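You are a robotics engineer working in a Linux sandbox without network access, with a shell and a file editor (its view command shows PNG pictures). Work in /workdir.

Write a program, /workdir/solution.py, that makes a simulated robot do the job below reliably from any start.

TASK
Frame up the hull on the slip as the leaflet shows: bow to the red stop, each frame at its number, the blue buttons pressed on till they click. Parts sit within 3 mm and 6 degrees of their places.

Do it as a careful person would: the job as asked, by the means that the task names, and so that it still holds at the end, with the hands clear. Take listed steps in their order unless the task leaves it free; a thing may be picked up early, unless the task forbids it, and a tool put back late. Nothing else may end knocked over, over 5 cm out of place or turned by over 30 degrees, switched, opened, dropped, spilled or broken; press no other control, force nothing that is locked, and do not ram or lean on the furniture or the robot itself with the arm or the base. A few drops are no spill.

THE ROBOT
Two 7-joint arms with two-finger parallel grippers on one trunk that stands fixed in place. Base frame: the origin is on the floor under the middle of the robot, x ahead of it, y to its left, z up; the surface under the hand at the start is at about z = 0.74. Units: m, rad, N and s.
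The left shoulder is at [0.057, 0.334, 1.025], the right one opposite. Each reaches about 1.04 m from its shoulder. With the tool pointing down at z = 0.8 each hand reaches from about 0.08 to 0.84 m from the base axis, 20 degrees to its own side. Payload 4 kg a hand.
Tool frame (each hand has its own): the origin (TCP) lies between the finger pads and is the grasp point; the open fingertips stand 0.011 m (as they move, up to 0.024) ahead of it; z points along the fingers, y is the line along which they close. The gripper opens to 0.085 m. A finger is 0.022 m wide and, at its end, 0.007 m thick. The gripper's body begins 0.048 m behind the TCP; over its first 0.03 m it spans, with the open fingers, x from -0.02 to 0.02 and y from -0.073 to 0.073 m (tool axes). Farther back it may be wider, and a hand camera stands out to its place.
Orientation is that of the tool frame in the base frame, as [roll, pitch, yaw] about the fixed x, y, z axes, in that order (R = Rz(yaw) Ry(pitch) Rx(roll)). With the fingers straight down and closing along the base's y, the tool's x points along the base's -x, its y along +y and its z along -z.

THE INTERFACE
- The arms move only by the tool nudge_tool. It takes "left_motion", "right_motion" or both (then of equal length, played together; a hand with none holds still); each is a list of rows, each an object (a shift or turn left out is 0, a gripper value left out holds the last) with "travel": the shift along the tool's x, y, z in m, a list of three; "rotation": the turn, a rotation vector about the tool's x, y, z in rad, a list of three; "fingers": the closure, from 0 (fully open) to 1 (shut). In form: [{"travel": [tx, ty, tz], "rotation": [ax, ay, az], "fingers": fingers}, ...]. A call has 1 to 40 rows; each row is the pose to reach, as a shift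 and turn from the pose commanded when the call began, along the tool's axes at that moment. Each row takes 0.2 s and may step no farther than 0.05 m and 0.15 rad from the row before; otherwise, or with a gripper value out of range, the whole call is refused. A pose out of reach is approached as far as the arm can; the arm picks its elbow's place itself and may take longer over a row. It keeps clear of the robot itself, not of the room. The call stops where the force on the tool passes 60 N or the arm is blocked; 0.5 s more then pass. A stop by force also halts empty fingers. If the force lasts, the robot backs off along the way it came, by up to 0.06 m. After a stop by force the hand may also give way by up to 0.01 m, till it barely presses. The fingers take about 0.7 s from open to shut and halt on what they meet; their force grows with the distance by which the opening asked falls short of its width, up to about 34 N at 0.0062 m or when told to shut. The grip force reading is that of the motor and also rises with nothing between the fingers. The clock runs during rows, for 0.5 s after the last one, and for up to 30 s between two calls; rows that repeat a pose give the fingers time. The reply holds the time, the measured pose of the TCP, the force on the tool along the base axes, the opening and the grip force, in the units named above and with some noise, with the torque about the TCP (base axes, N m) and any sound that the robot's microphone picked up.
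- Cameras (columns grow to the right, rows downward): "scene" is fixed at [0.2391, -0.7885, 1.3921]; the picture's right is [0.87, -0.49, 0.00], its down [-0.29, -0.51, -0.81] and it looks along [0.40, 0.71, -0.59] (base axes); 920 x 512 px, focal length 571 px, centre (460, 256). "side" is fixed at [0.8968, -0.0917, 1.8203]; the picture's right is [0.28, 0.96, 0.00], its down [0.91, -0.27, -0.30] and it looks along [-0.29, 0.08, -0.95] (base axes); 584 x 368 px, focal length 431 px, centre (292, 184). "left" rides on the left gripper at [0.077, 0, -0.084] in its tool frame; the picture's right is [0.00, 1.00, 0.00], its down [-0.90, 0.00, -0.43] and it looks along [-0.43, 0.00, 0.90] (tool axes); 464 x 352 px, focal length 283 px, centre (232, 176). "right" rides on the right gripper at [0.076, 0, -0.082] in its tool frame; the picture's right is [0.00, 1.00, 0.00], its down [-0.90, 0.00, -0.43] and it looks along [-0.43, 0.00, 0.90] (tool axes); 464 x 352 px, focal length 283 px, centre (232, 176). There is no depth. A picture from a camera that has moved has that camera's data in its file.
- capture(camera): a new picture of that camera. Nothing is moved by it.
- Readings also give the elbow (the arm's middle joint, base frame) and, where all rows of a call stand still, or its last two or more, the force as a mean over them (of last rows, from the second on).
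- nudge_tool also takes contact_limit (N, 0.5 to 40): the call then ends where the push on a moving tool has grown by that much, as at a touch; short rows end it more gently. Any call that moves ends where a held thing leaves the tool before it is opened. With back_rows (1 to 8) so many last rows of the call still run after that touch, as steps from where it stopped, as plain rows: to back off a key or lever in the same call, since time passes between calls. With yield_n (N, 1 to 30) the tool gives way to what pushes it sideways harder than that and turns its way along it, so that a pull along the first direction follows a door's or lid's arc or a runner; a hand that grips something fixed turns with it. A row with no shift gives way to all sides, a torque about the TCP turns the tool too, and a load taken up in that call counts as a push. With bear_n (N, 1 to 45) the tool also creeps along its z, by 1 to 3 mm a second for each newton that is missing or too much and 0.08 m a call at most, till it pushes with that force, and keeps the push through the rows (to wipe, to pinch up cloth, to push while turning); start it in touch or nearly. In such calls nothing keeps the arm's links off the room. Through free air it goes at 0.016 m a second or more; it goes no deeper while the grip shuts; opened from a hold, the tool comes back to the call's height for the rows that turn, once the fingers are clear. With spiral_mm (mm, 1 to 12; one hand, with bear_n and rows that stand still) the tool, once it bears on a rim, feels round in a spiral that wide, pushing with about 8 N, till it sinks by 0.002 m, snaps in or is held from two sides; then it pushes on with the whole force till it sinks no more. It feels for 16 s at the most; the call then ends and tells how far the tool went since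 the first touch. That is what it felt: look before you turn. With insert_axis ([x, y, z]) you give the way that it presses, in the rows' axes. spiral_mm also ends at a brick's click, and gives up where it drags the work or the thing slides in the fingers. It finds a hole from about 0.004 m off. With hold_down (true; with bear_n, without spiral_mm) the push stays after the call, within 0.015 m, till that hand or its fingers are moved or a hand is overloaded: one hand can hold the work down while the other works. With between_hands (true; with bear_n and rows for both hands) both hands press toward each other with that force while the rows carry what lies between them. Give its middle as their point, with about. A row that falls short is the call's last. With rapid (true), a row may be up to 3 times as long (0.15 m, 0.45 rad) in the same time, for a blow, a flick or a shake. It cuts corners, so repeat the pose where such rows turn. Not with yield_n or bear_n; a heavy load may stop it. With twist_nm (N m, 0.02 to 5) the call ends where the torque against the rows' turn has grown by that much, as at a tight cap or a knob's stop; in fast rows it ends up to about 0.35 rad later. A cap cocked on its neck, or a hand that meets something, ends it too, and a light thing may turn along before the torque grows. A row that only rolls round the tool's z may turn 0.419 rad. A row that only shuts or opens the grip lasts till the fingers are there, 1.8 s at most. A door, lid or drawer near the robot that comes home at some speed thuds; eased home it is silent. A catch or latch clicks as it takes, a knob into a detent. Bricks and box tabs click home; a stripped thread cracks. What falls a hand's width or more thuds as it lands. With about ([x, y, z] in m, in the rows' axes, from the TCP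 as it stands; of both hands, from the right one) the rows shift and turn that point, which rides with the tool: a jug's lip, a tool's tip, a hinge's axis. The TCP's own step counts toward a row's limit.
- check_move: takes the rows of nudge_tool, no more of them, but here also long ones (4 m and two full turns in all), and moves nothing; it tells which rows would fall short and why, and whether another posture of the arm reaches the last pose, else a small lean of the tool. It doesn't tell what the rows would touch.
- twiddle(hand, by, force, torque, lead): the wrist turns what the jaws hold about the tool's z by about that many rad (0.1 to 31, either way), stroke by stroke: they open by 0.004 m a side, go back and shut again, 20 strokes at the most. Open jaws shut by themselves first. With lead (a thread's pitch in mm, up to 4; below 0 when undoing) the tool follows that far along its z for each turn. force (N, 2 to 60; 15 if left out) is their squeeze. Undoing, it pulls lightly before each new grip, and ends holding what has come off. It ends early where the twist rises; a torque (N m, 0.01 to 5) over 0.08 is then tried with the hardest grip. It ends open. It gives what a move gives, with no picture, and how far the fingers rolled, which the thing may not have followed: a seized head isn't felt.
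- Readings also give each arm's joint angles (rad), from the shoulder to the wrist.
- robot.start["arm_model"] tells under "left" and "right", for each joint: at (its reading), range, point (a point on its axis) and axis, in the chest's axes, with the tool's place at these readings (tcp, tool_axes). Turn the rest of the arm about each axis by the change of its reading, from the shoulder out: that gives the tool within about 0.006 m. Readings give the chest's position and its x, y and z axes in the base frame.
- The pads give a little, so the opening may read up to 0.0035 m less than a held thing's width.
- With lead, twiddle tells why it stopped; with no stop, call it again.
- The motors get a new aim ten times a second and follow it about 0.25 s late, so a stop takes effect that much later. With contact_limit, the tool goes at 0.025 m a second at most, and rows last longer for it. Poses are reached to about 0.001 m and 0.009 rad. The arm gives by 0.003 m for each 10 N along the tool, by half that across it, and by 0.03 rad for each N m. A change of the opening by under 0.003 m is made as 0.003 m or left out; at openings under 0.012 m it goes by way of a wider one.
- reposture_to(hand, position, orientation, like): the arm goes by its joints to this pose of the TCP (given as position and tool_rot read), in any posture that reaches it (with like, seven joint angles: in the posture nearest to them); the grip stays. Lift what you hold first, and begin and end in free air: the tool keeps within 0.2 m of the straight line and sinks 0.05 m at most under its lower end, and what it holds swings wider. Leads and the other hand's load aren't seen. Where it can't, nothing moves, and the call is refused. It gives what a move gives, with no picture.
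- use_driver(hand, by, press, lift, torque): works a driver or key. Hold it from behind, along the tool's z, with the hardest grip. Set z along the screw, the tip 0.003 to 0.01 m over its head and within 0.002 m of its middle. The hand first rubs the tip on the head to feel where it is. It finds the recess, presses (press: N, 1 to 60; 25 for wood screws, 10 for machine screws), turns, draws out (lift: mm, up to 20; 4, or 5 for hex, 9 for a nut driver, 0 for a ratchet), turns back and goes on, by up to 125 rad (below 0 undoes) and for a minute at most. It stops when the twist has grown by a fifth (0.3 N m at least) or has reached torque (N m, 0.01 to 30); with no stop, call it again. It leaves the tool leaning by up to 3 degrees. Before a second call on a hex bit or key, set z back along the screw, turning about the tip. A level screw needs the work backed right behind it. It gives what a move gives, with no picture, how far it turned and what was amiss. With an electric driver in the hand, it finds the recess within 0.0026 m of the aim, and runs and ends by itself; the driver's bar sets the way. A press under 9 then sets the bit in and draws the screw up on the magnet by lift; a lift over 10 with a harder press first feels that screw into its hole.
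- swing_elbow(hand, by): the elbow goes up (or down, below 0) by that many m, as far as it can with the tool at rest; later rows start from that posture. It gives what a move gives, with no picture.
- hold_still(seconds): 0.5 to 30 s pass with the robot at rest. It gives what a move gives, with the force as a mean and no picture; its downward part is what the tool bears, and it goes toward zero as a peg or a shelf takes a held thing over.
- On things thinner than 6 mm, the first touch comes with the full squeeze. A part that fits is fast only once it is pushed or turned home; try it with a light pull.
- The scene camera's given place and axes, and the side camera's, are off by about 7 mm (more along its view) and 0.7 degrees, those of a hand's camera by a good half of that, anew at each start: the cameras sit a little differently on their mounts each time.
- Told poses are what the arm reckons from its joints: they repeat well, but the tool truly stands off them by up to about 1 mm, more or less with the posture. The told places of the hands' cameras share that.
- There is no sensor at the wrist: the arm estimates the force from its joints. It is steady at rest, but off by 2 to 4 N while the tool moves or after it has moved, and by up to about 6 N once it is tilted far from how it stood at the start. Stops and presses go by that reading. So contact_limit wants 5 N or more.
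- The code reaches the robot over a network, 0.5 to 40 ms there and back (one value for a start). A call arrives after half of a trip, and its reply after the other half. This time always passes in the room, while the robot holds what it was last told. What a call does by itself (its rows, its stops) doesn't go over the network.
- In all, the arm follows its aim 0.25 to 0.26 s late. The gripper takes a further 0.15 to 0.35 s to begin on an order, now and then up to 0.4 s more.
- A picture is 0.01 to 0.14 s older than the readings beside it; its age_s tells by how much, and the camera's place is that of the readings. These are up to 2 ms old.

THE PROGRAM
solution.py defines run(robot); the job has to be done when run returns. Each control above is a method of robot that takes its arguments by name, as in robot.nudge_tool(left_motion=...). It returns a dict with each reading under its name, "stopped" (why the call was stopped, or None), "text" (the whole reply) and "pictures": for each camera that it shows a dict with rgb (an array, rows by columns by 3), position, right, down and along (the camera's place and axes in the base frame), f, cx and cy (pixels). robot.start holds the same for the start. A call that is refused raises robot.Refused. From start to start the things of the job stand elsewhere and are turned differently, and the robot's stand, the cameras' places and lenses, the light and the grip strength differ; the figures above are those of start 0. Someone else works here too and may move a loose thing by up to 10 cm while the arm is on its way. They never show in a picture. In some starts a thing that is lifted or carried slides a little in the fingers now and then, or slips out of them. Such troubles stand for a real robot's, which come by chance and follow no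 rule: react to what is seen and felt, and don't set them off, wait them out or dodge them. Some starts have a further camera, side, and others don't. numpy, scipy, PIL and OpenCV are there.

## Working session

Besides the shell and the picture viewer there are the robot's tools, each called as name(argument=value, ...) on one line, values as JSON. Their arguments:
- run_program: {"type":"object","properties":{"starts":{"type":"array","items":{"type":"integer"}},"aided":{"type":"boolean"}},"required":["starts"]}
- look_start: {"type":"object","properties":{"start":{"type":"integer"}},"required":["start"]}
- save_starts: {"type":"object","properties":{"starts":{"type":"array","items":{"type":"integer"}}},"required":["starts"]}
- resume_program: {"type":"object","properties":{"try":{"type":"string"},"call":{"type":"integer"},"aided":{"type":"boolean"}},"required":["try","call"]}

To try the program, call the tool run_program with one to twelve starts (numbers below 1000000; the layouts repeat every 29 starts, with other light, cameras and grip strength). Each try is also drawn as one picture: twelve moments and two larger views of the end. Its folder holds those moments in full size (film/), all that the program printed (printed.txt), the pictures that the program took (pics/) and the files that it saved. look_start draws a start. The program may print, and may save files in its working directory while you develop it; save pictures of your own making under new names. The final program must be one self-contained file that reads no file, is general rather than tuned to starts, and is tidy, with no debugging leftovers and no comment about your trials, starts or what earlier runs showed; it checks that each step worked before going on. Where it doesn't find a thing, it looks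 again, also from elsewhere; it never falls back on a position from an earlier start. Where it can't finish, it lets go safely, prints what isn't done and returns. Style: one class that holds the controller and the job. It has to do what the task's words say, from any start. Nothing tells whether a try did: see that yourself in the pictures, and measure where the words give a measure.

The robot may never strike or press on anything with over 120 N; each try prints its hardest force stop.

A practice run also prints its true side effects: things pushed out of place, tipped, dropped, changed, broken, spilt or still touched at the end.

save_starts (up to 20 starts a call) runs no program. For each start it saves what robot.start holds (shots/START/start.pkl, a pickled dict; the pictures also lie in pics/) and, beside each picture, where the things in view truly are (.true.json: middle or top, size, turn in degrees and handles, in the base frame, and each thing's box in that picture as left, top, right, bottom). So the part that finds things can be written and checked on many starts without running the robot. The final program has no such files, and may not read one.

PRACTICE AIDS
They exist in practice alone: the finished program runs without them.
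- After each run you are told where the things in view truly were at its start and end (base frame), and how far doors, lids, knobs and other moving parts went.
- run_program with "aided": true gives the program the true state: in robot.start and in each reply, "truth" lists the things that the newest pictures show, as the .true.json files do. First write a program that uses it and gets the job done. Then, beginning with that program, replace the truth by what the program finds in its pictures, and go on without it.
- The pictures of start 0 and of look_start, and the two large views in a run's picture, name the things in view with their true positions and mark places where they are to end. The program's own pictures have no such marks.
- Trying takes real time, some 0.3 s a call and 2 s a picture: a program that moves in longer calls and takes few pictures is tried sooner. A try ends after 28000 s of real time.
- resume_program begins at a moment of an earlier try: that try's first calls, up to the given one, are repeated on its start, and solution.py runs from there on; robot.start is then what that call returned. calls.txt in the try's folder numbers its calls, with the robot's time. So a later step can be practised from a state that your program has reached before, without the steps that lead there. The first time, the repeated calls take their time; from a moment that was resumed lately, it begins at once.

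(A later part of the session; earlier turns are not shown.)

```bash
cd /workdir; d=$(ls -d runs/* | tail -1); grep -v '^hold\|^grip' $d/printed.txt | cut -c1-200
```

```text
go left t 3.0 err [ 0.8 -0.3  0.2] [-2.   2.6  3.8] None F [0.2, -0.4, 0.3] [-0.506, 0.405, -0.759, 1.529, 0.281, 1.323, 1.285]
go left t 5.9 err [ 0.3  0.  -0.2] [-3.2 -4.9 -4.6] None F [2.4, -1.1, 2.0] [-0.578, 0.11, -0.476, 1.953, -0.009, 0.644, 0.126]
go left t 8.7 err [-0.3 -0.1 -0.5] [3.2 3.1 3.5] None F [3.0, -0.3, -1.4] [0.037, 0.237, -0.586, 1.822, 0.525, 0.81, -0.895]
go left t 12.9 err [0.9 0.8 1.1] [ 0.4 -3.   2. ] None F [0.8, -0.8, 0.6] [0.133, 0.956, -0.524, 0.927, 0.435, 1.346, -0.557]
go left t 18.4 err [-0.3 -0.5 -0.1] [ 4.3 -0.1 -6.3] None F [1.3, -3.1, -0.2] [0.058, 1.018, -0.782, 0.92, 0.656, 1.408, 0.565]
go left t 24.7 err [ 0.5  0.2 -0.6] [-4.2  3.2  7.3] None F [1.1, -1.3, 0.5] [0.215, 0.925, -0.288, 0.927, 0.23, 1.318, -1.681]
go left t 28.6 err [ 0.7  0.6 -0.3] [ 3.6 -3.  -7. ] None F [4.0, -2.4, -1.1] [-1.105, 0.325, -0.84, 1.745, 0.262, 1.183, 0.201]
go right t 31.6 err [-0.1  0.1 -0.2] [ 2.   3.6 -2.8] None F [-1.8, -2.2, 0.9] [0.019, 0.424, -0.318, 1.44, 0.131, 1.302, 1.222]
go right t 34.5 err [0.3 0.2 0.7] [ 0.6 -4.9  7.3] None F [-1.1, -0.3, 0.6] [0.072, 0.086, -0.059, 1.963, 0.096, 0.649, -0.187]
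go right t 37.1 err [-0.1  0.6 -1.4] [-6.   0.1 -4.8] None F [-3.2, 0.8, 0.8] [0.63, 0.3, -0.091, 1.695, 0.426, 0.852, -0.949]
go right t 40.9 err [ 0.2 -0.1  0.8] [0.6 3.  2. ] None F [-1.4, -0.2, -0.4] [0.466, 1.091, -0.168, 0.541, 0.147, 1.518, -0.55]
go right t 45.6 err [ 0.1  0.3 -0.3] [ 3.1 -2.7 -3.3] None F [-0.3, 0.3, -0.1] [0.511, 1.073, 0.026, 0.571, -0.024, 1.494, -1.723]
go right t 51.9 err [ 0.2 -0.7  1.2] [-2.4 -0.8  2.3] None F [-1.0, -0.9, 0.2] [0.435, 1.098, -0.309, 0.548, 0.276, 1.52, 0.63]
go right t 56.2 err [-0.7 -0.3 -1. ] [ 4.6 -5.  -2. ] None F [-2.2, -0.2, 0.9] [-0.508, 0.22, -0.042, 1.768, 0.002, 1.152, 0.464]
x
[[ 0.   0.   0.   0.9  0.7  0.7  0.7  1.7  1.6  1.6  1.6  1.6  1.6  0.8  0.8  0.8  0.8  0.8  0.8 -0. ]
 [ 0.1  0.1  0.1  0.2  0.1  0.1  0.1  0.4  0.4  0.4  0.4  0.4  0.4 -0.1 -0.1 -0.1 -0.1 -0.1 -0.1 -0.6]
 [-0.  -0.  -0.  -0.2 -0.4 -0.3 -0.3 -0.4 -0.3 -0.3 -0.3 -0.3 -0.3  0.  -0.1  0.   0.   0.   0.  -0.2]
 [ 0.   0.   0.   0.   0.   0.   0.   0.   0.   0.   0.   0.   0.   0.   0.   0.   0.   0.   0.   0. ]
 [ 0.   0.   0.   0.   0.   0.   0.   0.   0.   0.   0.   0.   0.   0.   0.   0.   0.   0.   0.   0. ]
 [ 0.   0.   0.   0.   0.   0.   0.   0.   0.   0.   0.   0.   0.   0.   0.   0.   0.   0.   0.   0. ]]
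y
[[ 0.1 -0.7 -0.6  0.7  0.5  0.5  0.   0.2  0.2 -0.2 -0.2  0.2  0.1  0.1  0.1  0.1  0.1 -0.2 -0.2 -0.2]
 [-0.6  0.5  0.4  1.   1.   1.   1.7  1.5  1.5  2.4  2.3  1.3  1.4  1.4  1.4  1.4  1.4 -0.2 -0.1 -0.1]
 [-0.3 -0.3 -0.4 -0.3 -0.2 -0.2 -0.2 -0.3 -0.2 -0.1 -0.2 -0.3 -0.3 -0.3 -0.3 -0.3 -0.3 -0.3 -0.1 -0.2]
 [ 0.   0.   0.   0.   0.   0.  -0.   0.   0.   0.   0.   0.   0.   0.   0.   0.   0.   0.   0.   0. ]
 [ 0.   0.   0.   0.   0.   0.  -2.   0.   0.   0.   0.   0.   0.   0.   0.   0.   0.   0.   0.   0. ]
 [ 0.   0.   0.   0.   0.   0.   0.   0.   0.   0.   0.   0.   0.   0.   0.   0.   0.   0.   0.   0. ]]
yaw
[[-0.2 -0.1 -0.2 -0.2 -0.2 -0.2 -0.1 -0.2 -0.1 -0.1 -0.2 -0.1 -0.1 -0.1 -0.1 -0.1 -0.1 -0.1 -0.1 -0.1]
 [-0.1 -0.1 -0.1 -0.1 -0.1 -0.1 -0.  -0.1 -0.  -0.1 -0.1 -0.1 -0.  -0.  -0.  -0.  -0.  -0.  -0.  -0.1]
 [-0.2 -0.2 -0.2 -0.2 -0.2 -0.2 -0.2 -0.3 -0.2 -0.2 -0.2 -0.2 -0.2 -0.2 -0.2 -0.3 -0.2 -0.2 -0.1 -0.3]
 [ 0.   0.   0.  -0.  -0.  -0.  -0.  -0.  -0.  -0.  -0.  -0.  -0.  -0.  -0.  -0.  -0.  -0.   0.   0. ]
 [ 0.   0.   0.   0.1  0.1  0.1  0.1  0.1  0.1  0.1  0.1  0.1  0.1  0.1  0.1  0.1  0.1  0.1 -1.  -1. ]
 [ 0.   0.   0.   9.   9.   9.   9.  18.  18.  18.  18.  18.  18.  18.   9.   9.   9.   9.   0.   0. ]]
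```

```bash
cd /workdir && ls && ls src runs && cat src/a_head.py src/b_shapes.py
```

```text
ba.py
cal8.pkl
cal8.py
explib.py
lib.py
meas.py
pics
rec.py
runs
sheet.py
shots
solution.py
src
start0
t1.py
t2.py
t3.py
tmp
truthlib.py
runs:
003_start9
004_start8
005_start8
006_start8
007_start0

src:
a_head.py
b_shapes.py
c_fit.py
e_kin.py
"""Frames up a model hull on its slip: keel, eight frames, two stringers, two decks, two buttons.

Every part is known by its shape. The shapes are fitted to the edges in the hand cameras'
pictures before a part is taken, while it is held and after it is let go.

Lengths are in metres, but outlines are written in millimetres. A pose is a 4 x 4 matrix.
The hull's axes: x to the bow, z up, the origin on the slip's board at station 5.
"""
import itertools
from functools import lru_cache
from types import SimpleNamespace as Record

import cv2
import numpy as np
from scipy.ndimage import gaussian_filter1d
from scipy.spatial.transform import Rotation

MM = 0.001
DEG = np.pi / 180
X, Y, Z = np.eye(3)
HANDS = ("left", "right")


# ---------------------------------------------------------------- poses

def pose(at=(0, 0, 0), turn=(0, 0, 0)):
    """The pose with this origin and this rotation vector."""
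    result = np.eye(4)
    result[:3, :3] = cv2.Rodrigues(np.array(turn, float))[0]
    result[:3, 3] = at
    return result


def pose_from_axes(at, x, y, z):
    left, _, right = np.linalg.svd(np.column_stack([x, y, z]))
    result = pose(at)
    result[:3, :3] = left @ right
    return result


def inverse(T):
    result = np.eye(4)
    result[:3, :3] = T[:3, :3].T
    result[:3, 3] = -T[:3, :3].T @ T[:3, 3]
    return result


def apply(T, points):
    return np.asarray(points) @ T[:3, :3].T + T[:3, 3]


def turn_of(T):
    return Rotation.from_matrix(T[:3, :3]).as_rotvec()


def offset(start, end):
    """Shift and rotation vector from one pose to another, in the first one's axes."""
    step = inverse(start) @ end
    return np.r_[step[:3, 3], turn_of(step)]


def shifted(T, by):
    return pose(by) @ T


def heading(vector):
    return np.arctan2(vector[1], vector[0])


def unit(vectors):
    return vectors / (np.linalg.norm(vectors, axis=-1, keepdims=True) + 1e-12)


# ---------------------------------------------------------------- shapes

STATIONS = [-152 + 38 * k for k in range(8)]
PEGS = [-133, -19, 19, 133]
FRAME_WIDTHS = [72, 84, 92, 100, 96, 88, 78, 62]
NOTCH = 24
KEEL_TOP = 62
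FRAME_HEIGHT = 50
STRINGER_HEIGHT = 16
PLY = 4
BOARD = 20
HATCH_TOP = 19
BUTTON_RADIUS = 8.3
BUTTON_HEIGHT = 15
PLANES = {"xy": np.eye(4), "xz": pose(turn=90 * DEG * X), "yz": pose(turn=np.ones(3) * 120 * DEG / 3 ** 0.5)}


def prism(outline, low, high, plane="xy", face=None, side=None, round_=False):
    """An outline drawn out from low to high. Face and side name the stuff that they show."""
    outline = np.array(outline, float) * MM
    after = np.roll(outline, -1, axis=0)
    if np.sum(outline[:, 0] * after[:, 1] - outline[:, 1] * after[:, 0]) < 0:
        outline = outline[::-1]
    corners = np.array([[*corner, level * MM] for level in (low, high) for corner in outline])
    return Record(outline=outline, low=low * MM, high=high * MM, axes=PLANES[plane], face=face,
                  side=side or face, round=round_, corners=apply(PLANES[plane], corners))


def rectangle(x0, x1, y0, y1):
    return [(x0, y0), (x1, y0), (x1, y1), (x0, y1)]


def circle(x, y, radius, corners=20):
    angles = np.linspace(0, 2 * np.pi, corners, endpoint=False)
    return np.c_[x + radius * np.cos(angles), y + radius * np.sin(angles)]


def mirrored(half, axis):
    """A whole outline from its half; the coordinate with that index changes sign."""
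    other = np.array(half, float)[::-1]
    other[:, axis] *= -1
    return np.vstack([half, other])


def slot(at, mouth, bottom, width, flare=1.5):
    """A slot with a flared mouth, for an outline that runs toward greater x."""
    neck = mouth + np.sign(bottom - mouth) * 3
    half = [(-width / 2 - flare, mouth), (-width / 2, neck), (-width / 2, bottom)]
    return list(mirrored(half, 0) + (at, 0))


def prism_edges(solid, spacing):
    """Rows of point, tangent, the two normals, and the stuff on either of those faces."""
    rows = []
    start = np.c_[solid.outline, np.zeros(len(solid.outline))]
    along = np.roll(start, -1, axis=0) - start
    outward = unit(np.cross(along, Z))
    printed = solid.high == solid.low

    def add(begin, span, normals, stuff, whole=False):
        count = max(1, int(np.linalg.norm(span) / spacing))
        if np.linalg.norm(span) > 1.9 * MM or solid.round:
            points = begin + np.outer((np.arange(count) + 0.5) / count, span)
            rows.append((points, unit(span), normals, stuff, whole))

    for i in range(len(start)):
        facing = np.sign(solid.high + 1e-9) * Z
        if printed:
            add(start[i] + solid.high * Z, along[i], (facing, outward[i]), (solid.face, solid.side))
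            continue
        for level, normal in ((solid.low, -Z), (solid.high, Z)):
            add(start[i] + level * Z, along[i], (normal, outward[i]), (solid.face, solid.side))
        gentle = outward[i - 1] @ outward[i] > 0.8
        add(start[i] + solid.low * Z, (solid.high - solid.low) * Z, (outward[i - 1], outward[i]),
            (solid.side, solid.side), whole=gentle)
    turn = solid.axes[:3, :3].T
    return [(points @ turn, tangent @ turn, np.array(normals) @ turn, stuff, rim_only, printed)
            for points, tangent, normals, stuff, rim_only in rows]


def make_shape(solids, prints=(), spacing=2.5 * MM):
    """A body of prisms, with prints (flat prisms) on it, and points along all that shows as an edge."""
    edges = [edge for solid in (*solids, *prints) if solid.face for edge in prism_edges(solid, spacing)]
    counts = [len(edge[0]) for edge in edges]

    def column(index):
        return np.repeat(np.array([edge[index] for edge in edges]), counts, axis=0)

    corners = np.vstack([solid.corners for solid in solids])
    shape = Record(solids=solids, corners=corners, middle=(corners.min(0) + corners.max(0)) / 2)
    shape.radius = np.linalg.norm(corners - shape.middle, axis=1).max()
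    if edges:
        shape.points = np.vstack([edge[0] for edge in edges])
        shape.tangents, shape.normals, shape.stuff, shape.rim_only, shape.printed = map(column, range(1, 6))
        shape.edge = np.repeat(np.arange(len(edges)), counts)
    return shape


def slip_shape():
    board = prism(rectangle(-190, 190, -45, 45), -BOARD, 0, face="navy")
    rails = [prism(rectangle(-163, 121, side * 3.5, side * 9.5), 0, 10, face="oak") for side in (-1, 1)]
    ends = [prism(rectangle(-177, -163, -9, 9), 0, 10, face="oak"),
            prism(rectangle(121, 145, -12, 12), 0, 10, face="red")]
    lines = [prism(rectangle(x - 1, x + 1, -43.5, -11), 0, 0, face="white", side="navy") for x in STATIONS]
    return make_shape([board, *rails, *ends], lines, spacing=4 * MM)


def keel_shape():
    marks = {x: slot(x, KEEL_TOP, KEEL_TOP - 25, 4.6) for x in STATIONS}
    marks.update({x: list(mirrored([(-3, KEEL_TOP), (-3, 71), (-1.4, 75)], 0) + (x, 0)) for x in PEGS})
    top = [corner for x in sorted(marks) for corner in marks[x]]
    outline = [(-162, 0), (-162, KEEL_TOP), *top, (178, KEEL_TOP), (153, 27.5), (120, 10.5), (120, 0)]
    return make_shape([prism(outline, -PLY / 2, PLY / 2, "xz", "ply", "burnt")])


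def frame_shape(number):
    half = FRAME_WIDTHS[number - 1] / 2
    notch = slot(NOTCH, FRAME_HEIGHT, FRAME_HEIGHT - STRINGER_HEIGHT, 5.2) if 1 < number < 8 else []
    side = [(half, FRAME_HEIGHT), (half, 44), (0.86 * half, 14), (0.555 * half, 4), (0.24 * half, 0)]
    outline = mirrored([*notch, *side, *slot(0, 0, 25, 4.7)[:2:-1]], 0)
    labels = [prism(circle(0, 38, 11), level, level, "xz", "white", "ply", True) for level in (-PLY / 2, PLY / 2)]
    return make_shape([prism(outline, -PLY / 2, PLY / 2, "xz", "ply", "burnt")], labels)


def stringer_shape():
    bar = prism(rectangle(-128, 128, 0, STRINGER_HEIGHT), -PLY / 2, PLY / 2, "xz", "walnut")
    return make_shape([bar])


def deck_shape(half_outline, hatch_length):
    """A deck, about the middle of its hatch; its holes lie 114 mm apart."""
    outline, hatch, holes = half_outline, hatch_length[0], hatch_length[1]
    plate = prism(mirrored(outline, 1), 0, PLY, face="deck", side="burnt")
    block = prism(rectangle(-hatch / 2, hatch / 2, -14, 14), PLY, HATCH_TOP, face="oak")
    rings = [prism(circle(x, 0, 3.3, 12), PLY, PLY, face="black", side="deck", round_=True) for x in holes]
    return make_shape([plate, block], rings)


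def button_shape():
    return make_shape([prism(circle(0, 0, BUTTON_RADIUS, 24), 0, BUTTON_HEIGHT, face="blue", round_=True)])


def fingertip(gap):
    """How far the fingertips stand ahead of the TCP: they swing forward as they close."""
    return (np.sqrt(57.15 ** 2 - (gap / MM / 2 - 4.9) ** 2) - 33.0) * MM


@lru_cache(maxsize=64)
def gripper_shape(gap):
    """Pads, fingers, links and body, in the tool's axes."""
    inner, tip = gap / MM / 2, fingertip(gap) / MM
    pad = mirrored([(11, tip - 37.5), (11, tip - 6), (10.2, tip - 3), (8, tip - 0.8), (5, tip)], 0)
    elbow = np.array([(62, -66), (67, -79), (68, -90)])
    elbow = [np.interp(inner, (2, 25, 42.5), column) for column in elbow.T]
    solids = []
    for side in (-1, 1):
        def layer(outline, start, end, stuff=None):
            return prism(outline, *sorted((side * (inner + start), side * (inner + end))), "xz", stuff)
        links = [(inner + 1, tip - 39), (inner + 13, tip - 39), (inner + 28, tip - 45), elbow, (6, -90)]
        solids += [layer(pad, 0, 1, "black"), layer(pad, 1, 7, "grey"),
                   layer(rectangle(-7.5, 7.5, tip - 40, tip - 6), 7, 13),
                   prism(np.array(links) * (side, 1), -14, 14, "yz")]
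    return make_shape([*solids, prism(rectangle(-40, 40, -150, -48), -20, 20, "yz")])


SLIP = slip_shape()
KEEL = keel_shape()
FRAMES = [frame_shape(number) for number in range(1, 9)]
STRINGER = stringer_shape()
AFT_DECK = deck_shape([(-80.5, 36), (-33, 43), (5, 47), (43, 51), (80.5, 49)], (40, (-52, 62)))
FORE_DECK = deck_shape([(-83.5, 49), (-46, 45), (-8, 40), (30, 32), (66, 18.5), (91.5, 3)], (26, (-65, 49)))
BUTTON = button_shape()


def inside(outline, points):
    start, end = outline, np.roll(outline, -1, axis=0)
    x, y = points[:, :1], points[:, 1:2]
    slope = (end[:, 0] - start[:, 0]) / (end[:, 1] - start[:, 1] + 1e-15)
    crossed = ((start[:, 1] > y) != (end[:, 1] > y)) & (x < start[:, 0] + (y - start[:, 1]) * slope)
    return crossed.sum(1) % 2 == 1


def blocked(shape, T, starts, ends):
    """Which of the straight ways from starts to ends pass through the shape at that pose."""
    hit = np.zeros(len(starts), bool)
    ways = np.broadcast_to(ends - starts, starts.shape)
    to_middle = apply(T, shape.middle) - starts
    nearest = np.clip((to_middle * ways).sum(1) / ((ways ** 2).sum(1) + 1e-15), 0, 1)
    close = np.flatnonzero(np.linalg.norm(to_middle - nearest[:, None] * ways, axis=1) < shape.radius)
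    for solid in shape.solids if len(close) else ():
        local = inverse(T @ solid.axes)
        begin, way = apply(local, starts[close]), ways[close] @ local[:3, :3].T
        way[np.abs(way) < 1e-12] = 1e-12
        low, high = np.r_[solid.outline.min(0), solid.low], np.r_[solid.outline.max(0), solid.high]
        bounds = np.array([(low - begin) / way, (high - begin) / way])
        enter, leave = np.maximum(bounds.min(0).max(1), 0), np.minimum(bounds.max(0).min(1), 1)
        within = enter < leave
        if not within.any():
            continue
        a = (begin + enter[:, None] * way)[within, :2]
        span = ((leave - enter)[:, None] * way)[within, None, :2]
        side = np.roll(solid.outline, -1, axis=0) - solid.outline
        gap = solid.outline - a[:, None]
        area = span[..., 0] * side[:, 1] - span[..., 1] * side[:, 0] + 1e-18
        s = (gap[..., 0] * side[:, 1] - gap[..., 1] * side[:, 0]) / area
        t = (gap[..., 0] * span[..., 1] - gap[..., 1] * span[..., 0]) / area
        crosses = ((s > 0) & (s < 1) & (t > 0) & (t < 1)).any(1)
        hit[close[within]] |= crosses | inside(solid.outline, a + span[:, 0] / 2)
    return hit
```

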